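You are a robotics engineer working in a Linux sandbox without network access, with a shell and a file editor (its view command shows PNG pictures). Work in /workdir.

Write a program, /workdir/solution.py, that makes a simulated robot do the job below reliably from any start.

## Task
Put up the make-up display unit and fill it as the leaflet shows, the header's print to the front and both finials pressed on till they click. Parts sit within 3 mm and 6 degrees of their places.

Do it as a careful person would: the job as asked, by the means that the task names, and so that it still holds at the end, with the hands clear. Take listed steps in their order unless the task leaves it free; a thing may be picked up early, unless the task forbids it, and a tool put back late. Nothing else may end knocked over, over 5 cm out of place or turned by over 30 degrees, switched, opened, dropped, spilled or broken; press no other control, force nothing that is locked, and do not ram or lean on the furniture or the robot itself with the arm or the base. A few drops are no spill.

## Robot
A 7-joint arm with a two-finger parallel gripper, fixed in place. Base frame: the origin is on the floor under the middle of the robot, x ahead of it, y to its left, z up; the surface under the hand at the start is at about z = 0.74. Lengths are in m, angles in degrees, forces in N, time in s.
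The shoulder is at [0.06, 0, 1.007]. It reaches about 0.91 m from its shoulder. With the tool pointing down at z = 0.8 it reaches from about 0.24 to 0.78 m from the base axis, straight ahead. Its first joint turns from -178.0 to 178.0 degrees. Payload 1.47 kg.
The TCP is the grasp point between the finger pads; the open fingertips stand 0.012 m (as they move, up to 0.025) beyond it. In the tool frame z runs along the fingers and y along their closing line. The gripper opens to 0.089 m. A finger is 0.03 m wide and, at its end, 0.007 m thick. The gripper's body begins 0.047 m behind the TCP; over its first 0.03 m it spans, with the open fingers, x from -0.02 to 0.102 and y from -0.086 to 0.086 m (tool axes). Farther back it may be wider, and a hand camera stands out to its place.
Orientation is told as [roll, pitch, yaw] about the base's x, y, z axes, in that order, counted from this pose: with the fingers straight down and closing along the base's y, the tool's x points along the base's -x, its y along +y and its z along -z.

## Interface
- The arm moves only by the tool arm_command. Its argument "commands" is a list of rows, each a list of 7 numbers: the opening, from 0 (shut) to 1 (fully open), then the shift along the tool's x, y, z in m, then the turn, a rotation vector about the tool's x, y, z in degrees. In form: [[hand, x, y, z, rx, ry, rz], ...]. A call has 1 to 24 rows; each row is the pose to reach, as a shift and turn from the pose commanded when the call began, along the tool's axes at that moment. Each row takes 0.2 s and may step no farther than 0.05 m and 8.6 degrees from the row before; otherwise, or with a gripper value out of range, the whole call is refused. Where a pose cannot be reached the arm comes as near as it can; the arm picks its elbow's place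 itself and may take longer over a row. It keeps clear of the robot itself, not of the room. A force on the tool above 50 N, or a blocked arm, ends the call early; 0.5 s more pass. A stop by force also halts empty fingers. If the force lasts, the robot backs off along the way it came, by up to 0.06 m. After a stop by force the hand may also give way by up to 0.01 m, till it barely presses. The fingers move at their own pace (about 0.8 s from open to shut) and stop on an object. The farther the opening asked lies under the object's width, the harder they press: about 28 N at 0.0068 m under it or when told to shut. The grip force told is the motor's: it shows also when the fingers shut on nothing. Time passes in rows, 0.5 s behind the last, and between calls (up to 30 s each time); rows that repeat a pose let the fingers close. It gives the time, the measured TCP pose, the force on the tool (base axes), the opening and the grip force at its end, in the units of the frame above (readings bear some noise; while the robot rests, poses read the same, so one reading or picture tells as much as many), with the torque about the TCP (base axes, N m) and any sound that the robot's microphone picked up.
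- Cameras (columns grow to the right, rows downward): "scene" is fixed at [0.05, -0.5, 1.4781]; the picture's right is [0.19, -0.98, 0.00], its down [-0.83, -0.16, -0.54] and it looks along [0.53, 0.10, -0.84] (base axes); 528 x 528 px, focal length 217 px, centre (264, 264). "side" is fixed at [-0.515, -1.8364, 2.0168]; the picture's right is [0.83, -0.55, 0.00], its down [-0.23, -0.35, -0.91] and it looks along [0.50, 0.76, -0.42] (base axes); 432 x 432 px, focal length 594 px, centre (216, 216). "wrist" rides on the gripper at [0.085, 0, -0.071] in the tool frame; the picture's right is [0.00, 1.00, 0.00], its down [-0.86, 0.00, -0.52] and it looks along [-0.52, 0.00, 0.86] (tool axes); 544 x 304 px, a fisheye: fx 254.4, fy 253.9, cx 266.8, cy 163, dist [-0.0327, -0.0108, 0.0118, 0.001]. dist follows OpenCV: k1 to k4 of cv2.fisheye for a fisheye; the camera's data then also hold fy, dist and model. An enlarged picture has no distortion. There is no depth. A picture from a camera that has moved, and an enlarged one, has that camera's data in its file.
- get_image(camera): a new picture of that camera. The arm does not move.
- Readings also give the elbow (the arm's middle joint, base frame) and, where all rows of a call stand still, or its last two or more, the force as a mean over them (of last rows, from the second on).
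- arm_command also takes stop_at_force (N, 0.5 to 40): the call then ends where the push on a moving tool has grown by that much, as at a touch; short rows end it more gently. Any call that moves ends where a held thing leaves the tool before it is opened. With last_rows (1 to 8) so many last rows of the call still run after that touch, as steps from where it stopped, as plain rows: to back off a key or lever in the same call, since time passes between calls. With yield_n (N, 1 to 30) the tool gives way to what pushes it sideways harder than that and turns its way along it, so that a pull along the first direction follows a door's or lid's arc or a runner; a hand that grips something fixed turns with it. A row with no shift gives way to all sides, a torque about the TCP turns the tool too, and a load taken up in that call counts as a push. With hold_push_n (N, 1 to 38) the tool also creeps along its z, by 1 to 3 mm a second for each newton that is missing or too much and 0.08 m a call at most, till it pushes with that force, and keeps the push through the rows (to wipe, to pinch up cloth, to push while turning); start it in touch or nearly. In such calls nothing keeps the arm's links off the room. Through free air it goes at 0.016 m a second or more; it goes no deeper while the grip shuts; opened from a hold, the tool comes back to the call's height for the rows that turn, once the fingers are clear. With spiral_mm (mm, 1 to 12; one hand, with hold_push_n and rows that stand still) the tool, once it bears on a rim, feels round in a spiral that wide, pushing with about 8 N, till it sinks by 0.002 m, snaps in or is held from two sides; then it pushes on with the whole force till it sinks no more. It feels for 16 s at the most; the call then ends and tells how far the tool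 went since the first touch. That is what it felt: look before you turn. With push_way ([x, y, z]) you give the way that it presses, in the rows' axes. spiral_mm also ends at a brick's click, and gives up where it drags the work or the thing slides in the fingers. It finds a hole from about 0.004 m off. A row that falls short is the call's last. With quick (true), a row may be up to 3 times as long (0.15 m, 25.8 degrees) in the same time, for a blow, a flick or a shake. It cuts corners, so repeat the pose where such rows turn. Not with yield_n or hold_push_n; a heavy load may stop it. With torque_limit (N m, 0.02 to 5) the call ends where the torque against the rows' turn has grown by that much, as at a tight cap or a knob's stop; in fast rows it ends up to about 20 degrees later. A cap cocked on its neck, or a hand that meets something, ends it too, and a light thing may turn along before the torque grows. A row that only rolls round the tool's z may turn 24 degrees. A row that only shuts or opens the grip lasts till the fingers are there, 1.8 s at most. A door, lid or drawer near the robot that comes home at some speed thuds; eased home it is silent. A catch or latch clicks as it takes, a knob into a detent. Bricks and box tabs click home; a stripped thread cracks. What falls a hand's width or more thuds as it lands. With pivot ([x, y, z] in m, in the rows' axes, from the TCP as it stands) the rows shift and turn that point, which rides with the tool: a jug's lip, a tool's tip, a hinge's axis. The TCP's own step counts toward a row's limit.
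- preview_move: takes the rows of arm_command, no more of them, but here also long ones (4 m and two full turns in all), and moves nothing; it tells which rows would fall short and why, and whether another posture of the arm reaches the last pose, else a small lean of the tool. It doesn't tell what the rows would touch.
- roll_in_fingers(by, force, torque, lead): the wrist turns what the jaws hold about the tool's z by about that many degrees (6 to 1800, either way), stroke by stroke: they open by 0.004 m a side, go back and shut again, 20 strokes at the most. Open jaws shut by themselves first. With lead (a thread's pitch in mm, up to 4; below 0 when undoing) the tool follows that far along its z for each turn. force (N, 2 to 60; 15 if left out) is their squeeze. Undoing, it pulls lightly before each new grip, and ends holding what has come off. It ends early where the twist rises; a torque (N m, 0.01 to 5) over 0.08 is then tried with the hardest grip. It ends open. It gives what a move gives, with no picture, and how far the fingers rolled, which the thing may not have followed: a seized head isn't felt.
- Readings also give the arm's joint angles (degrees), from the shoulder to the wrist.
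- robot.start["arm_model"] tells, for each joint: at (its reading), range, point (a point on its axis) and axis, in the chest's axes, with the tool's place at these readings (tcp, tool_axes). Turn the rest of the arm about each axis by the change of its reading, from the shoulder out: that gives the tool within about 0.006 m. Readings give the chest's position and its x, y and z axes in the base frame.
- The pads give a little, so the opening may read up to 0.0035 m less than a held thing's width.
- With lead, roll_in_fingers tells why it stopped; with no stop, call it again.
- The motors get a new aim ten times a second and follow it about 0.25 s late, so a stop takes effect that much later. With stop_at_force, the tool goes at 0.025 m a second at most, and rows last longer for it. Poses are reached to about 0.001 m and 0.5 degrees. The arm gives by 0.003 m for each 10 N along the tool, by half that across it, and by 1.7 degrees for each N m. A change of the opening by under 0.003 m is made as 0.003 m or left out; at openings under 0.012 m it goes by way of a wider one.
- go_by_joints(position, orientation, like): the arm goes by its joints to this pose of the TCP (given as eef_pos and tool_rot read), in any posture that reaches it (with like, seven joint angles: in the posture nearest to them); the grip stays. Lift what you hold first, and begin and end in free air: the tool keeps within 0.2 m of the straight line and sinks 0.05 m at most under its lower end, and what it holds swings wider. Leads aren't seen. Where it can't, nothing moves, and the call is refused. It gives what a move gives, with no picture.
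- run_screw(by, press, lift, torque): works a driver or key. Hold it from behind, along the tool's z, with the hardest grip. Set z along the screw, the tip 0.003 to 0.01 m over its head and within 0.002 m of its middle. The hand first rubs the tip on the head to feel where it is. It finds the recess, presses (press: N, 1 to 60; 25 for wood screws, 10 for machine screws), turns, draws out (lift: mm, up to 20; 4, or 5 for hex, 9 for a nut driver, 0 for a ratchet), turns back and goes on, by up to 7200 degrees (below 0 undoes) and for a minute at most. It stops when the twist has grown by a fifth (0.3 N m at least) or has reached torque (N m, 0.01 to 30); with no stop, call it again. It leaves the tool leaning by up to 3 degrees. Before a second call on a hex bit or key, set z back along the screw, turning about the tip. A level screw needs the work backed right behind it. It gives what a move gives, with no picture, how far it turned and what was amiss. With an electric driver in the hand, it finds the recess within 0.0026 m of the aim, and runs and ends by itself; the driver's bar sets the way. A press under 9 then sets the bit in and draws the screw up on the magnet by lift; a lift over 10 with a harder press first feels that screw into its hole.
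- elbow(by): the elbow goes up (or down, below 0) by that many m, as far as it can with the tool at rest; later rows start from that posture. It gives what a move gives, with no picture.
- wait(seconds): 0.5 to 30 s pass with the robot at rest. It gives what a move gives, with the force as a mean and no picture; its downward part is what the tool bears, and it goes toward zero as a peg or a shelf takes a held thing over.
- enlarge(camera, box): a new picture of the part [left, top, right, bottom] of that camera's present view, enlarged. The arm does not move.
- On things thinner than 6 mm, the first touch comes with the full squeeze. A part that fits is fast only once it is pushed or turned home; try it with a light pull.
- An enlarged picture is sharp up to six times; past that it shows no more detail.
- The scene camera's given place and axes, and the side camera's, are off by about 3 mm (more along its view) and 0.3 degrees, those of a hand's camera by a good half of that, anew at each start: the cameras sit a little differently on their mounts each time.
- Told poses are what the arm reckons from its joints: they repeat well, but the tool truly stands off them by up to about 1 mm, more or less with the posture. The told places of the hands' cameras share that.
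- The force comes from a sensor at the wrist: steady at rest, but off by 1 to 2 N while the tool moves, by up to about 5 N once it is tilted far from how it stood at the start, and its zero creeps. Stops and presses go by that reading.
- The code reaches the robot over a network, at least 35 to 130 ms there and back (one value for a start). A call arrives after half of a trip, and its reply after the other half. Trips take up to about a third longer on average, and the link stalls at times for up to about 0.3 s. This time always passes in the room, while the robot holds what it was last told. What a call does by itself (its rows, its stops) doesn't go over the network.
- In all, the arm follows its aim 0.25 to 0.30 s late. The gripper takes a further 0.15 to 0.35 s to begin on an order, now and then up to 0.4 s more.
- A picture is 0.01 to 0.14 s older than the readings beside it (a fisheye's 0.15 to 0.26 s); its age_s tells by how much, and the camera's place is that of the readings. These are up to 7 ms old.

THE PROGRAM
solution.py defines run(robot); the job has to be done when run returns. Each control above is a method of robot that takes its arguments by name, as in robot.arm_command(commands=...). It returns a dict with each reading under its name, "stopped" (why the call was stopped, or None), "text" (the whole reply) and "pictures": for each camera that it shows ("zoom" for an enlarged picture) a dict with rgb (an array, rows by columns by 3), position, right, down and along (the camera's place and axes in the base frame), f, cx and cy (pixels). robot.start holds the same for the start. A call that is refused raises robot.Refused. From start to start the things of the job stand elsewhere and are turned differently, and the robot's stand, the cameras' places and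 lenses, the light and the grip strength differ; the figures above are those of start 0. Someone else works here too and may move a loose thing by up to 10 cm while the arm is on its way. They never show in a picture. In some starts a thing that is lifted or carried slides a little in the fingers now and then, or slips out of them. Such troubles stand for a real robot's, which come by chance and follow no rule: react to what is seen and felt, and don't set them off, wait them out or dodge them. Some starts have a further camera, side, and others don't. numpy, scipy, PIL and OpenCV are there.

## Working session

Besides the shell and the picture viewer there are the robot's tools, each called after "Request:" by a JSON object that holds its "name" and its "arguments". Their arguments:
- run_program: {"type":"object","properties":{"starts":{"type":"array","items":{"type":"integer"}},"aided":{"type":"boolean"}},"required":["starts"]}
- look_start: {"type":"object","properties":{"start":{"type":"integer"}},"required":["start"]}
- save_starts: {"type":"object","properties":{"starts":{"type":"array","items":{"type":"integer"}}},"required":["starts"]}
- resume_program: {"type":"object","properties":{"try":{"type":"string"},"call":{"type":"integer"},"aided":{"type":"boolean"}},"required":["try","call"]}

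Start 0 reads:
t: 0.0
eef_pos: [0.4392, -0.145, 1.0291]
tool_rot: [-0.1, 0.0, 0.2]
wrist_force: [0.0, 0.0, 0.0]
moment: [0.0, 0.0, 0.0]
gripper_width: 0.0888
gripper_force: 0.1
joint angles: [-42.7, -15.0, 19.4, 121.4, 5.1, 72.8, 154.4]
elbow: [0.0511, 0.0319, 1.303]
chest position: [-0.0001, -0.0001, 1.007]
chest axes: [[1.0, 0.0, 0.0], [0.0, 1.0, 0.0], [0.0, 0.0, 1.0]]
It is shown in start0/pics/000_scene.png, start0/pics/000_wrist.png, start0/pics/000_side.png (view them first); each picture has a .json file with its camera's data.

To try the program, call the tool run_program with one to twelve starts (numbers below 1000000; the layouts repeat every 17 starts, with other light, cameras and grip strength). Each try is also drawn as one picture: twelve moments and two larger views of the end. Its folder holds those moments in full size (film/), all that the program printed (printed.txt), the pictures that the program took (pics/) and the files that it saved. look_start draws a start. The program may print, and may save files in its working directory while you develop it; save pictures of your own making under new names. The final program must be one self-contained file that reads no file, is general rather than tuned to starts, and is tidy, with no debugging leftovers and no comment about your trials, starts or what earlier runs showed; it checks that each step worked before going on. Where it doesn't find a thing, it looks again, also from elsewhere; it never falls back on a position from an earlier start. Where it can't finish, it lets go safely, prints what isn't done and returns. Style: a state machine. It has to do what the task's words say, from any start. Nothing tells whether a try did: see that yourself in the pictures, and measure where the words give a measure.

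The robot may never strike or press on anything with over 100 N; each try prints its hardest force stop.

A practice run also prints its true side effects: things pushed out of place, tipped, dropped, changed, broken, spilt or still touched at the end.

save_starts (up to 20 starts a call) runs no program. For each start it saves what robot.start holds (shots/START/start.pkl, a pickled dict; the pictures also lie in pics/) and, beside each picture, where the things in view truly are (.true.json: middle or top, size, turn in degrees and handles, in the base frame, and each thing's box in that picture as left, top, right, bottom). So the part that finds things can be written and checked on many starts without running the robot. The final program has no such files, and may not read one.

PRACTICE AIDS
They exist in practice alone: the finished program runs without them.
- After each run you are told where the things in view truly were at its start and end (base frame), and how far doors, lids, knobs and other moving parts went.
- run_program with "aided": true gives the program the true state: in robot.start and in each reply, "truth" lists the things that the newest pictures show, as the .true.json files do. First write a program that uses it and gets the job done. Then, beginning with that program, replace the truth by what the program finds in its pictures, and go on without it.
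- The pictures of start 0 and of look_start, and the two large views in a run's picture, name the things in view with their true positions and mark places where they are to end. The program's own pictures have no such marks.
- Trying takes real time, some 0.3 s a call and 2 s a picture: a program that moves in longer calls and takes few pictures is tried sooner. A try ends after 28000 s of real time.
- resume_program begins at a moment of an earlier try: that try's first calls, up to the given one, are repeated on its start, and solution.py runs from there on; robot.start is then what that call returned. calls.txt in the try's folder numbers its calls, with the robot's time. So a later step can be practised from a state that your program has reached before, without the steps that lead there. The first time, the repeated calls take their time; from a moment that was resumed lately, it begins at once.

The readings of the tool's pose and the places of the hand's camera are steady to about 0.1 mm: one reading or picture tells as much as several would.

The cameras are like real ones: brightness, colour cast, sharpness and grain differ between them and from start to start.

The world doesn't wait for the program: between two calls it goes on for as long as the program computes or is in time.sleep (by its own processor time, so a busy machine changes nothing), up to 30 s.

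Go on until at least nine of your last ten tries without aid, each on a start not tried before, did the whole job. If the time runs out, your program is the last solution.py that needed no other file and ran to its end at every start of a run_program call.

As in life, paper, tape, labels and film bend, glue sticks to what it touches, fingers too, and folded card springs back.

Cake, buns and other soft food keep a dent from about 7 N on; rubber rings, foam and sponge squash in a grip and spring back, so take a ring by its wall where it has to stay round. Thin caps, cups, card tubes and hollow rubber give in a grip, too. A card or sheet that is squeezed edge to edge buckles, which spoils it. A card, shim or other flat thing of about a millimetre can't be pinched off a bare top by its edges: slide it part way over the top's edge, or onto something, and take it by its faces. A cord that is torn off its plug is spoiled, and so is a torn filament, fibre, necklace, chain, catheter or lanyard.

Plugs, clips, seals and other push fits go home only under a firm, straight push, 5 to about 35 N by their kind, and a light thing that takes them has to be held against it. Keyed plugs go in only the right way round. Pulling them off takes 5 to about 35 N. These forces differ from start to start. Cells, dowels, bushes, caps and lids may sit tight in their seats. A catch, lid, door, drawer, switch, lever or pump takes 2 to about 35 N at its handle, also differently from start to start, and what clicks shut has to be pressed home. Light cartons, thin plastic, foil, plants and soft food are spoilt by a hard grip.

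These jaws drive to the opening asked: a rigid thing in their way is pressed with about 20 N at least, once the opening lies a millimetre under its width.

```bash
cd /workdir; ls -laR . | head -50; cat start0/pics/*.json; nproc; free -g; python3 -c "import cv2, scipy, numpy; print(cv2.__version__, scipy.__version__, numpy.__version__)"
```

```text
.:
total 16
drwxr-xr-x  4 agent agent 4096 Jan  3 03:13 .
drwxr-xr-x 22 root  root  4096 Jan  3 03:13 ..
drwxr-xr-x  2 agent agent 4096 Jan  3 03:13 pics
drwxr-xr-x  3 agent agent 4096 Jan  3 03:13 start0

./pics:
total 8
drwxr-xr-x 2 agent agent 4096 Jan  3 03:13 .
drwxr-xr-x 4 agent agent 4096 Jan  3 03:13 ..

./start0:
total 12
drwxr-xr-x 3 agent agent 4096 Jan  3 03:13 .
drwxr-xr-x 4 agent agent 4096 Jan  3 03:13 ..
drwxr-xr-x 2 agent agent 4096 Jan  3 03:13 pics

./start0/pics:
total 996
drwxr-xr-x 2 agent agent   4096 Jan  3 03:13 .
drwxr-xr-x 3 agent agent   4096 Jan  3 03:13 ..
-rw-r--r-- 1 agent agent    194 Jan  1  1970 000_scene.json
-rw-r--r-- 1 agent agent 426091 Jan  1  1970 000_scene.png
-rw-r--r-- 1 agent agent    199 Jan  1  1970 000_side.json
-rw-r--r-- 1 agent agent 309976 Jan  1  1970 000_side.png
-rw-r--r-- 1 agent agent    274 Jan  1  1970 000_wrist.json
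-rw-r--r-- 1 agent agent 257465 Jan  1  1970 000_wrist.png
{"position": [0.05, -0.5, 1.4781], "right": [0.1853, -0.9827, 0.0], "down": [-0.8268, -0.1559, -0.5405], "along": [0.5312, 0.1001, -0.8413], "f": 216.8, "cx": 264.0, "cy": 264.0, "age_s": 0.117}{"position": [-0.515, -1.8364, 2.0168], "right": [0.8347, -0.5508, 0.0], "down": [-0.2333, -0.3536, -0.9058], "along": [0.4989, 0.7561, -0.4236], "f": 593.5, "cx": 216.0, "cy": 216.0, "age_s": 0.056}{"position": [0.3541, -0.1445, 1.0993], "right": [-0.0037, 1.0, -0.0024], "down": [0.8552, 0.0044, 0.5183], "along": [0.5183, -0.0001, -0.8552], "f": 254.4, "cx": 266.8, "cy": 163.0, "fy": 253.9, "dist": [-0.0327, -0.0108, 0.0118, 0.001], "model": "fisheye", "age_s": 0.242}2
               total        used        free      shared  buff/cache   available
Mem:               3           0           3           0           0           3
Swap:              0           0           0
4.12.0 1.16.1 2.3.5
```

View /workdir/start0/pics/000_scene.png

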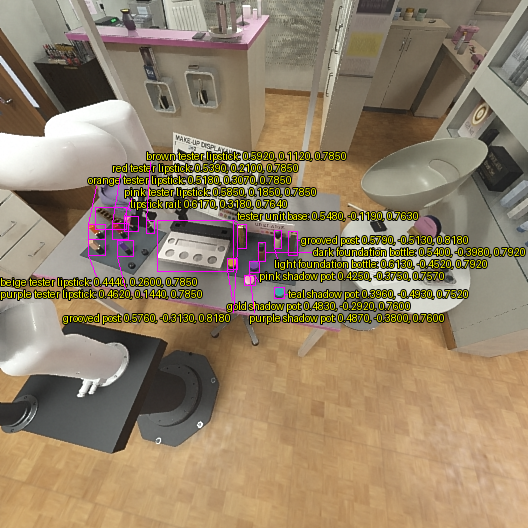

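View /workdir/start0/pics/000_wrist.png

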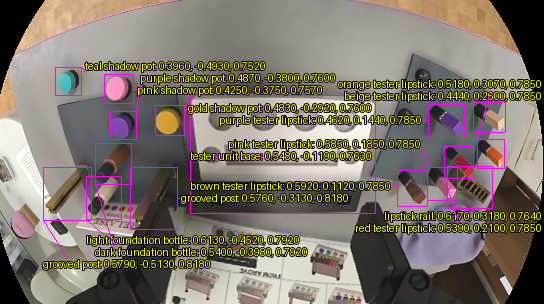

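View /workdir/start0/pics/000_side.png

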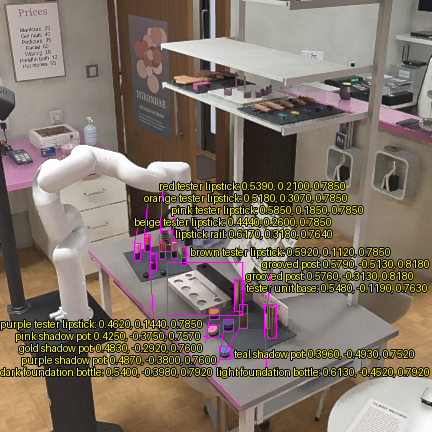

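Request:
{"name": "save_starts", "arguments": {"starts": [0,1,2,3,4,5,6,7,8,9,10,11,12,13,14,15,16]}}

```text
shots/0: start.pkl, pics/000_scene.true.json, pics/000_wrist.true.json, pics/000_side.true.json
shots/1: start.pkl, pics/000_scene.true.json, pics/000_wrist.true.json, pics/000_side.true.json
shots/2: start.pkl, pics/000_scene.true.json, pics/000_wrist.true.json, pics/000_side.true.json
shots/3: start.pkl, pics/000_scene.true.json, pics/000_wrist.true.json, pics/000_side.true.json
shots/4: start.pkl, pics/000_scene.true.json, pics/000_wrist.true.json, pics/000_side.true.json
shots/5: start.pkl, pics/000_scene.true.json, pics/000_wrist.true.json, pics/000_side.true.json
shots/6: start.pkl, pics/000_scene.true.json, pics/000_wrist.true.json, pics/000_side.true.json
shots/7: start.pkl, pics/000_scene.true.json, pics/000_wrist.true.json, pics/000_side.true.json
shots/8: start.pkl, pics/000_scene.true.json, pics/000_wrist.true.json, pics/000_side.true.json
shots/9: start.pkl, pics/000_scene.true.json, pics/000_wrist.true.json, pics/000_side.true.json
shots/10: start.pkl, pics/000_scene.true.json, pics/000_wrist.true.json, pics/000_side.true.json
shots/11: start.pkl, pics/000_scene.true.json, pics/000_wrist.true.json, pics/000_side.true.json
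shots/12: start.pkl, pics/000_scene.true.json, pics/000_wrist.true.json, pics/000_side.true.json
shots/13: start.pkl, pics/000_scene.true.json, pics/000_wrist.true.json, pics/000_side.true.json
shots/14: start.pkl, pics/000_scene.true.json, pics/000_wrist.true.json, pics/000_side.true.json
shots/15: start.pkl, pics/000_scene.true.json, pics/000_wrist.true.json, pics/000_side.true.json
shots/16: start.pkl, pics/000_scene.true.json, pics/000_wrist.true.json, pics/000_side.true.json
```

```bash
cd /workdir; ls -R shots/0; cat shots/0/pics/000_scene.true.json; echo; python3 -c "
import pickle
d=pickle.load(open('shots/0/start.pkl','rb'))
for k,v in d.items():
    if k=='pictures':
        for c,p in v.items(): print(c,{a:(b if a!='rgb' else b.shape) for a,b in p.items()})
    else: print(k,v)
"
```

```text
shots/0:
pics
start.pkl

shots/0/pics:
000_scene.json
000_scene.png
000_scene.true.json
000_side.json
000_side.png
000_side.true.json
000_wrist.json
000_wrist.png
000_wrist.true.json
{"time_s": 0.0, "things": [{"name": "tester unit base", "centre": [0.548, -0.119, 0.763], "size": [0.266, 0.19, 0.046], "yaw": -90.0, "tilt": 0, "foot_top_z": [0.74, 0.786], "box": [157, 220, 233, 271]}, {"name": "lipstick rail", "centre": [0.617, 0.318, 0.764], "size": [0.175, 0.035, 0.032], "yaw": 66.0, "tilt": 5, "foot_top_z": [0.74, 0.787], "box": [95, 207, 126, 229]}, {"name": "beige tester lipstick", "centre": [0.444, 0.26, 0.785], "size": [0.019, 0.019, 0.074], "yaw": 124.0, "tilt": 0, "foot_top_z": [0.748, 0.822], "box": [88, 239, 105, 255]}, {"name": "pink tester lipstick", "centre": [0.585, 0.185, 0.785], "size": [0.019, 0.019, 0.074], "yaw": 177.0, "tilt": 0, "foot_top_z": [0.748, 0.822], "box": [124, 216, 138, 231]}, {"name": "orange tester lipstick", "centre": [0.518, 0.307, 0.785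], "size": [0.019, 0.019, 0.074], "yaw": -139.0, "tilt": 0, "foot_top_z": [0.748, 0.822], "box": [88, 224, 105, 239]}, {"name": "red tester lipstick", "centre": [0.539, 0.21, 0.785], "size": [0.019, 0.019, 0.074], "yaw": -128.0, "tilt": 0, "foot_top_z": [0.748, 0.822], "box": [112, 223, 128, 239]}, {"name": "purple tester lipstick", "centre": [0.462, 0.144, 0.785], "size": [0.019, 0.019, 0.074], "yaw": 50.0, "tilt": 0, "foot_top_z": [0.748, 0.822], "box": [117, 240, 133, 256]}, {"name": "brown tester lipstick", "centre": [0.592, 0.112, 0.785], "size": [0.019, 0.019, 0.074], "yaw": 152.0, "tilt": 0, "foot_top_z": [0.748, 0.822], "box": [146, 220, 154, 233]}, {"name": "pink shadow pot", "centre": [0.425, -0.375, 0.757], "size": [0.037, 0.037, 0.025], "yaw": 96.0, "tilt": 18, "foot_top_z": [0.739, 0.776], "box": [244, 275, 255, 285]}, {"name": "gold shadow pot", "centre": [0.483, -0.292, 0.76], "size": [0.037, 0.037, 0.025], "yaw": 172.0, "tilt": 0, "foot_top_z": [0.748, 0.773], "box": [227, 258, 237, 269]}, {"name": "teal shadow pot", "centre": [0.396, -0.493, 0.752], "size": [0.037, 0.037, 0.025], "yaw": -161.0, "tilt": 0, "foot_top_z": [0.74, 0.765], "box": [274, 287, 284, 298]}, {"name": "purple shadow pot", "centre": [0.487, -0.38, 0.76], "size": [0.037, 0.037, 0.025], "yaw": -89.0, "tilt": 0, "foot_top_z": [0.748, 0.773], "box": [249, 261, 259, 272]}, {"name": "light foundation bottle", "centre": [0.613, -0.452, 0.792], "size": [0.029, 0.029, 0.088], "yaw": 150.0, "tilt": 0, "foot_top_z": [0.748, 0.836], "box": [274, 230, 281, 248]}, {"name": "dark foundation bottle", "centre": [0.54, -0.398, 0.792], "size": [0.029, 0.029, 0.088], "yaw": 50.0, "tilt": 0, "foot_top_z": [0.748, 0.836], "box": [258, 242, 265, 261]}, {"name": "grooved post", "centre": [0.576, -0.313, 0.818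], "size": [0.022, 0.018, 0.141], "yaw": -89.0, "tilt": 0, "foot_top_z": [0.748, 0.889], "box": [237, 224, 246, 248]}, {"name": "grooved post", "centre": [0.579, -0.513, 0.818], "size": [0.022, 0.018, 0.141], "yaw": -89.0, "tilt": 0, "foot_top_z": [0.748, 0.889], "box": [288, 231, 297, 255]}]}
stopped None
text t: 0.0
eef_pos: [0.4392, -0.145, 1.0291]
tool_rot: [-0.1, 0.0, 0.2]
wrist_force: [0.0, 0.0, 0.0]
moment: [0.0, 0.0, 0.0]
gripper_width: 0.0888
gripper_force: 0.1
joint angles: [-42.7, -15.0, 19.4, 121.4, 5.1, 72.8, 154.4]
elbow: [0.0511, 0.0319, 1.303]
chest position: [-0.0001, -0.0001, 1.007]
chest axes: [[1.0, 0.0, 0.0], [0.0, 1.0, 0.0], [0.0, 0.0, 1.0]]
t 0.0
eef_pos [0.4392, -0.145, 1.0291]
tool_rot [-0.1, 0.0, 0.2]
wrist_force [0.0, 0.0, 0.0]
moment [0.0, 0.0, 0.0]
gripper_width 0.0888
gripper_force 0.1
joint angles [-42.7, -15.0, 19.4, 121.4, 5.1, 72.8, 154.4]
elbow [0.0511, 0.0319, 1.303]
chest position [-0.0001, -0.0001, 1.007]
chest axes [[1.0, 0.0, 0.0], [0.0, 1.0, 0.0], [0.0, 0.0, 1.0]]
scene {'position': array([ 0.05  , -0.5   ,  1.4781]), 'right': array([ 0.1853, -0.9827,  0.    ]), 'down': array([-0.8268, -0.1559, -0.5405]), 'along': array([ 0.5312,  0.1001, -0.8413]), 'f': 216.8, 'cx': 264.0, 'cy': 264.0, 'age_s': 0.117, 'rgb': (528, 528, 3)}
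wrist {'position': array([ 0.3541, -0.1445,  1.0993]), 'right': array([-0.0037,  1.    , -0.0024]), 'down': array([0.8552, 0.0044, 0.5183]), 'along': array([ 5.183e-01, -1.000e-04, -8.552e-01]), 'f': 254.4, 'cx': 266.8, 'cy': 163.0, 'fy': 253.9, 'dist': array([-0.0327, -0.0108,  0.0118,  0.001 ]), 'model': 'fisheye', 'age_s': 0.242, 'rgb': (304, 544, 3)}
side {'position': array([-0.515 , -1.8364,  2.0168]), 'right': array([ 0.8347, -0.5508,  0.    ]), 'down': array([-0.2333, -0.3536, -0.9058]), 'along': array([ 0.4989,  0.7561, -0.4236]), 'f': 593.5, 'cx': 216.0, 'cy': 216.0, 'age_s': 0.056, 'rgb': (432, 432, 3)}
arm_model {'at': [-42.66, -15.01, 19.38, 121.38, 5.13, 72.81, 154.38], 'range': [[-175.0, 175.0], [-116.0, 118.0], [-175.0, 175.0], [-3.0, 181.0], [-175.0, 175.0], [-95.0, 178.0], [-175.0, 175.0]], 'point': [[0.06, 0.0, 0.0], [0.06, 0.0, 0.0], [0.0042, 0.0514, 0.283], [0.0512, 0.0318, 0.2958], [0.3703, -0.1121, 0.2688], [0.3703, -0.1121, 0.2688], [0.4391, -0.1448, 0.1718]], 'axis': [[0.0, 0.0, 1.0], [0.6777, 0.7353, 0.0], [-0.1905, 0.1755, 0.9659], [0.4036, 0.9109, -0.086], [0.8632, -0.4102, -0.2944], [0.4291, 0.9033, -0.0004], [0.0009, -0.0009, -1.0]], 'slides': [False, False, False, False, False, False, False], 'tcp': [0.4392, -0.145, 0.022], 'tool_axes': [[-1.0, -0.0037, -0.0009], [-0.0037, 1.0, -0.0009], [0.0009, -0.0009, -1.0]]}
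```

```bash
cd /workdir; mkdir -p v; cat > crop.py <<'E'
import sys
from PIL import Image
p,out=sys.argv[1:3]
im=Image.open(p)
if len(sys.argv)>4:
    box=[int(x) for x in sys.argv[3:7]]; s=float(sys.argv[7])
    im=im.crop(box)
else: s=float(sys.argv[3])
im.resize((int(im.width*s),int(im.height*s)),Image.LANCZOS).save(out)
E
python3 crop.py shots/0/pics/000_wrist.png v/a.png 3; python3 crop.py shots/0/pics/000_scene.png v/b.png 50 120 350 340 5;python3 crop.py shots/0/pics/000_side.png v/c.png 80 190 360 400 5
for i in $(seq 0 16); do python3 - <<E
import json,pickle
seen={}
for c in ['scene','wrist','side']:
    try: d=json.load(open('shots/$i/pics/000_%s.true.json'%c))
    except: continue
    for t in d['things']:
        seen[(t['name'],tuple(t['centre']))]=t
    ex={k:v for k,v in d.items() if k not in('things','time_s')}
    if ex: print(ex)
s=pickle.load(open('shots/$i/start.pkl','rb'))
print('== $i',s['eef_pos'],s['tool_rot'],s['chest position'],list(s['pictures']), s['pictures']['scene']['position'],s['pictures']['scene']['f'])
for t in seen.values(): print('  ',t['name'],t['centre'],t['size'],t['yaw'],t['tilt'],t['foot_top_z'],{k:v for k,v in t.items() if k not in ('name','centre','size','yaw','tilt','foot_top_z','box')} or '')
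E
done > truth_all.txt; head -120 truth_all.txt
```

```text
== 0 [0.4392, -0.145, 1.0291] [-0.1, 0.0, 0.2] [-0.0001, -0.0001, 1.007] ['scene', 'wrist', 'side'] [ 0.05   -0.5     1.4781] 216.8
   tester unit base [0.548, -0.119, 0.763] [0.266, 0.19, 0.046] -90.0 0 [0.74, 0.786] 
   lipstick rail [0.617, 0.318, 0.764] [0.175, 0.035, 0.032] 66.0 5 [0.74, 0.787] 
   beige tester lipstick [0.444, 0.26, 0.785] [0.019, 0.019, 0.074] 124.0 0 [0.748, 0.822] 
   pink tester lipstick [0.585, 0.185, 0.785] [0.019, 0.019, 0.074] 177.0 0 [0.748, 0.822] 
   orange tester lipstick [0.518, 0.307, 0.785] [0.019, 0.019, 0.074] -139.0 0 [0.748, 0.822] 
   red tester lipstick [0.539, 0.21, 0.785] [0.019, 0.019, 0.074] -128.0 0 [0.748, 0.822] 
   purple tester lipstick [0.462, 0.144, 0.785] [0.019, 0.019, 0.074] 50.0 0 [0.748, 0.822] 
   brown tester lipstick [0.592, 0.112, 0.785] [0.019, 0.019, 0.074] 152.0 0 [0.748, 0.822] 
   pink shadow pot [0.425, -0.375, 0.757] [0.037, 0.037, 0.025] 96.0 18 [0.739, 0.776] 
   gold shadow pot [0.483, -0.292, 0.76] [0.037, 0.037, 0.025] 172.0 0 [0.748, 0.773] 
   teal shadow pot [0.396, -0.493, 0.752] [0.037, 0.037, 0.025] -161.0 0 [0.74, 0.765] 
   purple shadow pot [0.487, -0.38, 0.76] [0.037, 0.037, 0.025] -89.0 0 [0.748, 0.773] 
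   light foundation bottle [0.613, -0.452, 0.792] [0.029, 0.029, 0.088] 150.0 0 [0.748, 0.836] 
   dark foundation bottle [0.54, -0.398, 0.792] [0.029, 0.029, 0.088] 50.0 0 [0.748, 0.836] 
   grooved post [0.576, -0.313, 0.818] [0.022, 0.018, 0.141] -89.0 0 [0.748, 0.889] 
   grooved post [0.579, -0.513, 0.818] [0.022, 0.018, 0.141] -89.0 0 [0.748, 0.889] 
== 1 [0.3813, 0.1635, 0.99] [0.0, 0.0, 0.0] [-0.0001, 0.0001, 1.0069] ['scene', 'wrist', 'side'] [ 0.0708 -1.2486  1.4339] 584.2
   tester unit base [0.582, -0.07, 0.763] [0.266, 0.19, 0.046] -90.0 0 [0.74, 0.786] 
   lipstick rail [0.484, 0.293, 0.764] [0.175, 0.035, 0.032] -15.0 5 [0.74, 0.788] 
   beige tester lipstick [0.646, 0.115, 0.785] [0.019, 0.019, 0.074] 52.0 0 [0.748, 0.822] 
   pink tester lipstick [0.705, 0.271, 0.785] [0.019, 0.019, 0.074] 42.0 0 [0.748, 0.822] 
   orange tester lipstick [0.655, 0.163, 0.785] [0.019, 0.019, 0.074] -27.0 0 [0.748, 0.822] 
   red tester lipstick [0.692, 0.221, 0.785] [0.019, 0.019, 0.074] 93.0 0 [0.748, 0.822] 
   purple tester lipstick [0.662, 0.351, 0.785] [0.019, 0.019, 0.074] 13.0 0 [0.748, 0.822] 
   brown tester lipstick [0.493, 0.183, 0.785] [0.019, 0.019, 0.074] -49.0 0 [0.748, 0.822] 
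   pink shadow pot [0.523, -0.355, 0.76] [0.037, 0.037, 0.025] -166.0 0 [0.748, 0.773] 
   gold shadow pot [0.552, -0.26, 0.76] [0.037, 0.037, 0.025] 36.0 0 [0.748, 0.773] 
   teal shadow pot [0.458, -0.468, 0.758] [0.037, 0.037, 0.025] 176.0 21 [0.739, 0.777] 
   purple shadow pot [0.64, -0.321, 0.76] [0.037, 0.037, 0.025] -88.0 0 [0.748, 0.773] 
   light foundation bottle [0.419, -0.272, 0.754] [0.029, 0.029, 0.088] -90.0 90 [0.737, 0.771] 
   dark foundation bottle [0.438, -0.377, 0.784] [0.029, 0.029, 0.088] 92.0 0 [0.74, 0.828] 
   grooved post [0.607, -0.26, 0.818] [0.022, 0.018, 0.141] -90.0 0 [0.748, 0.889] 
   grooved post [0.607, -0.46, 0.818] [0.022, 0.018, 0.141] -90.0 0 [0.748, 0.889] 
== 2 [0.4122, 0.2117, 1.0746] [-0.1, -0.1, 0.1] [0.0001, -0.0, 1.007] ['scene', 'wrist', 'side'] [ 0.05   -0.5     1.4782] 251.4
   tester unit base [0.532, -0.12, 0.763] [0.266, 0.19, 0.046] -90.0 0 [0.74, 0.786] 
   lipstick rail [0.407, 0.247, 0.763] [0.175, 0.035, 0.032] -127.0 6 [0.74, 0.785] 
   beige tester lipstick [0.695, 0.143, 0.749] [0.019, 0.019, 0.074] -66.0 90 [0.74, 0.759] 
   pink tester lipstick [0.532, 0.221, 0.785] [0.019, 0.019, 0.074] -18.0 0 [0.748, 0.822] 
   orange tester lipstick [0.649, 0.319, 0.785] [0.019, 0.019, 0.074] -164.0 0 [0.748, 0.822] 
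   red tester lipstick [0.52, 0.303, 0.785] [0.019, 0.019, 0.074] -177.0 0 [0.748, 0.822] 
   purple tester lipstick [0.574, 0.287, 0.785] [0.019, 0.019, 0.074] 45.0 0 [0.748, 0.822] 
   brown tester lipstick [0.503, 0.269, 0.785] [0.019, 0.019, 0.074] -25.0 0 [0.748, 0.822] 
   pink shadow pot [0.387, -0.333, 0.752] [0.037, 0.037, 0.025] -24.0 0 [0.74, 0.765] 
   gold shadow pot [0.456, -0.309, 0.76] [0.037, 0.037, 0.025] 112.0 0 [0.748, 0.773] 
   teal shadow pot [0.49, -0.52, 0.76] [0.037, 0.037, 0.025] -87.0 0 [0.748, 0.773] 
   purple shadow pot [0.483, -0.385, 0.76] [0.037, 0.037, 0.025] -87.0 0 [0.748, 0.773] 
   light foundation bottle [0.58, -0.391, 0.792] [0.029, 0.029, 0.088] 78.0 0 [0.748, 0.836] 
   dark foundation bottle [0.473, -0.445, 0.792] [0.029, 0.029, 0.088] -59.0 0 [0.748, 0.836] 
   grooved post [0.569, -0.314, 0.818] [0.022, 0.018, 0.141] -87.0 0 [0.748, 0.889] 
   grooved post [0.58, -0.514, 0.818] [0.022, 0.018, 0.141] -87.0 0 [0.748, 0.889] 
== 3 [0.4544, -0.0883, 1.0093] [0.0, 0.0, 0.0] [0.0001, -0.0, 1.007] ['scene', 'wrist', 'side'] [-0.3247 -1.2731  1.5264] 725.3
   tester unit base [0.669, -0.029, 0.763] [0.266, 0.19, 0.046] -90.0 0 [0.74, 0.786] 
   lipstick rail [0.527, 0.272, 0.764] [0.175, 0.035, 0.032] -145.0 5 [0.74, 0.787] 
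   beige tester lipstick [0.609, 0.402, 0.785] [0.019, 0.019, 0.074] 71.0 0 [0.748, 0.822] 
   pink tester lipstick [0.657, 0.328, 0.785] [0.019, 0.019, 0.074] -141.0 0 [0.748, 0.822] 
   orange tester lipstick [0.659, 0.17, 0.785] [0.019, 0.019, 0.074] 6.0 0 [0.748, 0.822] 
   red tester lipstick [0.458, 0.417, 0.749] [0.019, 0.019, 0.074] -99.0 90 [0.74, 0.759] 
   purple tester lipstick [0.686, 0.28, 0.785] [0.019, 0.019, 0.074] 82.0 0 [0.748, 0.822] 
   brown tester lipstick [0.696, 0.396, 0.785] [0.019, 0.019, 0.074] 62.0 0 [0.748, 0.822] 
   pink shadow pot [0.643, -0.295, 0.76] [0.037, 0.037, 0.025] 9.0 0 [0.748, 0.773] 
   gold shadow pot [0.519, -0.202, 0.76] [0.037, 0.037, 0.025] 120.0 0 [0.748, 0.773] 
   teal shadow pot [0.508, -0.392, 0.758] [0.037, 0.037, 0.025] -90.0 21 [0.74, 0.776] 
   purple shadow pot [0.567, -0.276, 0.76] [0.037, 0.037, 0.025] -90.0 0 [0.748, 0.773] 
   light foundation bottle [0.619, -0.353, 0.792] [0.029, 0.029, 0.088] -35.0 0 [0.748, 0.836] 
   dark foundation bottle [0.589, -0.223, 0.792] [0.029, 0.029, 0.088] 116.0 0 [0.748, 0.836] 
   grooved post [0.657, -0.21, 0.818] [0.022, 0.018, 0.141] -90.0 0 [0.748, 0.889] 
   grooved post [0.657, -0.41, 0.818] [0.022, 0.018, 0.141] -90.0 0 [0.748, 0.889] 
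== 4 [0.5297, -0.0038, 1.0324] [0.0, 0.0, -0.1] [0.0, 0.0001, 1.0069] ['scene', 'wrist', 'side'] [-0.4493 -1.485   1.5139] 725.3
   tester unit base [0.435, -0.079, 0.763] [0.266, 0.19, 0.046] 5.0 0 [0.74, 0.786] 
   lipstick rail [0.371, 0.23, 0.764] [0.175, 0.035, 0.032] 135.0 0 [0.748, 0.78] 
   beige tester lipstick [0.512, 0.258, 0.785] [0.019, 0.019, 0.074] -129.0 0 [0.748, 0.822] 
   pink tester lipstick [0.557, 0.101, 0.785] [0.019, 0.019, 0.074] -33.0 0 [0.748, 0.822] 
   orange tester lipstick [0.512, 0.213, 0.785] [0.019, 0.019, 0.074] -37.0 0 [0.748, 0.822] 
   red tester lipstick [0.507, 0.098, 0.785] [0.019, 0.019, 0.074] 32.0 0 [0.748, 0.822] 
   purple tester lipstick [0.633, 0.278, 0.751] [0.019, 0.019, 0.074] -118.0 90 [0.74, 0.763] 
   brown tester lipstick [0.566, 0.426, 0.749] [0.019, 0.019, 0.074] -1.0 90 [0.74, 0.759] 
   pink shadow pot [0.356, -0.435, 0.758] [0.037, 0.037, 0.025] 124.0 19 [0.737, 0.778] 
   gold shadow pot [0.432, -0.241, 0.76] [0.037, 0.037, 0.025] -44.0 0 [0.748, 0.773] 
   teal shadow pot [0.438, -0.466, 0.76] [0.037, 0.037, 0.025] -177.0 0 [0.748, 0.773] 
   purple shadow pot [0.368, -0.342, 0.76] [0.037, 0.037, 0.025] 9.0 0 [0.748, 0.773] 
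   light foundation bottle [0.421, -0.348, 0.792] [0.029, 0.029, 0.088] 91.0 0 [0.748, 0.836] 
   dark foundation bottle [0.546, -0.272, 0.792] [0.029, 0.029, 0.088] -3.0 0 [0.748, 0.836] 
   grooved post [0.507, -0.26, 0.818] [0.022, 0.018, 0.141] -90.0 0 [0.748, 0.889] 
   grooved post [0.507, -0.46, 0.818] [0.022, 0.018, 0.141] -90.0 0 [0.748, 0.889] 
== 5 [0.3911, 0.0178, 1.0666] [0.0, 0.0, 0.0] [-0.0001, 0.0, 1.0069] ['scene', 'wrist', 'side'] [-0.1689 -1.0126  1.7675] 594.1
   tester unit base [0.54, -0.069, 0.763] [0.266, 0.19, 0.046] -93.0 0 [0.74, 0.786] 
   lipstick rail [0.468, 0.338, 0.764] [0.175, 0.035, 0.032] 95.0 0 [0.748, 0.78] 
   beige tester lipstick [0.607, 0.099, 0.785] [0.019, 0.019, 0.074] -11.0 0 [0.748, 0.822] 
   pink tester lipstick [0.532, 0.103, 0.785] [0.019, 0.019, 0.074] -175.0 0 [0.748, 0.822] 
   orange tester lipstick [0.348, 0.173, 0.749] [0.019, 0.019, 0.074] 9.0 90 [0.74, 0.759] 
   red tester lipstick [0.672, 0.347, 0.768] [0.019, 0.019, 0.074] -81.0 64 [0.74, 0.796] 
   purple tester lipstick [0.663, 0.257, 0.777] [0.019, 0.019, 0.074] 128.0 0 [0.74, 0.814] 
   brown tester lipstick [0.577, 0.134, 0.785] [0.019, 0.019, 0.074] -2.0 0 [0.748, 0.822] 
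   pink shadow pot [0.39, -0.345, 0.752] [0.037, 0.037, 0.025] -155.0 0 [0.74, 0.765] 
   gold shadow pot [0.512, -0.256, 0.76] [0.037, 0.037, 0.025] 162.0 0 [0.748, 0.773] 
   teal shadow pot [0.525, -0.394, 0.76] [0.037, 0.037, 0.025] 176.0 0 [0.748, 0.773] 
   purple shadow pot [0.509, -0.321, 0.76] [0.037, 0.037, 0.025] 180.0 0 [0.748, 0.773] 
   light foundation bottle [0.453, -0.316, 0.792] [0.029, 0.029, 0.088] 150.0 0 [0.748, 0.836] 
   dark foundation bottle [0.59, -0.334, 0.792] [0.029, 0.029, 0.088] -11.0 0 [0.748, 0.836] 
   grooved post [0.557, -0.26, 0.818] [0.022, 0.018, 0.141] -90.0 0 [0.748, 0.889] 
   grooved post [0.557, -0.46, 0.818] [0.022, 0.018, 0.141] -90.0 0 [0.748, 0.889] 
== 6 [0.4876, -0.0119, 0.9994] [0.0, 0.0, 0.0] [-0.0001, -0.0, 1.0072] ['scene', 'wrist', 'side'] [0.05   0.65   1.4781] 243.2
   tester unit base [0.602, -0.102, 0.763] [0.266, 0.19, 0.046] -2.0 0 [0.74, 0.786] 
   lipstick rail [0.492, 0.154, 0.764] [0.175, 0.035, 0.032] -8.0 0 [0.748, 0.78] 
   beige tester lipstick [0.57, 0.313, 0.785] [0.019, 0.019, 0.074] 162.0 0 [0.748, 0.822] 
   pink tester lipstick [0.693, 0.13, 0.785] [0.019, 0.019, 0.074] -121.0 0 [0.748, 0.822] 
   orange tester lipstick [0.71, 0.248, 0.777] [0.019, 0.019, 0.074] 149.0 0 [0.74, 0.814] 
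   red tester lipstick [0.61, 0.276, 0.785] [0.019, 0.019, 0.074] 90.0 0 [0.748, 0.822] 
   purple tester lipstick [0.705, 0.035, 0.749] [0.019, 0.019, 0.074] 97.0 90 [0.74, 0.759] 
   brown tester lipstick [0.562, 0.262, 0.785] [0.019, 0.019, 0.074] 54.0 0 [0.748, 0.822] 
   pink shadow pot [0.533, -0.457, 0.76] [0.037, 0.037, 0.025] -84.0 0 [0.748, 0.773] 
   gold shadow pot [0.5, -0.306, 0.76] [0.037, 0.037, 0.025] 95.0 0 [0.748, 0.773] 
   teal shadow pot [0.478, -0.503, 0.758] [0.037, 0.037, 0.025] -176.0 21 [0.739, 0.776] 
   purple shadow pot [0.47, -0.436, 0.758] [0.037, 0.037, 0.025] 88.0 20 [0.739, 0.776] 
   light foundation bottle [0.64, -0.377, 0.792] [0.029, 0.029, 0.088] -117.0 0 [0.748, 0.836] 
   dark foundation bottle [0.574, -0.515, 0.792] [0.029, 0.029, 0.088] 77.0 0 [0.748, 0.836] 
   grooved post [0.608, -0.314, 0.818] [0.022, 0.018, 0.141] -84.0 0 [0.748, 0.889] 
   grooved post [0.629, -0.513, 0.818] [0.022, 0.018, 0.141] -84.0 0 [0.748, 0.889] 
== 7 [0.2525, -0.298, 1.019] [0.2, 0.1, -0.1] [0.0001, -0.0, 1.0069] ['scene', 'wrist', 'side'] [ 0.2402 -0.8658  1.4749] 470.3
```

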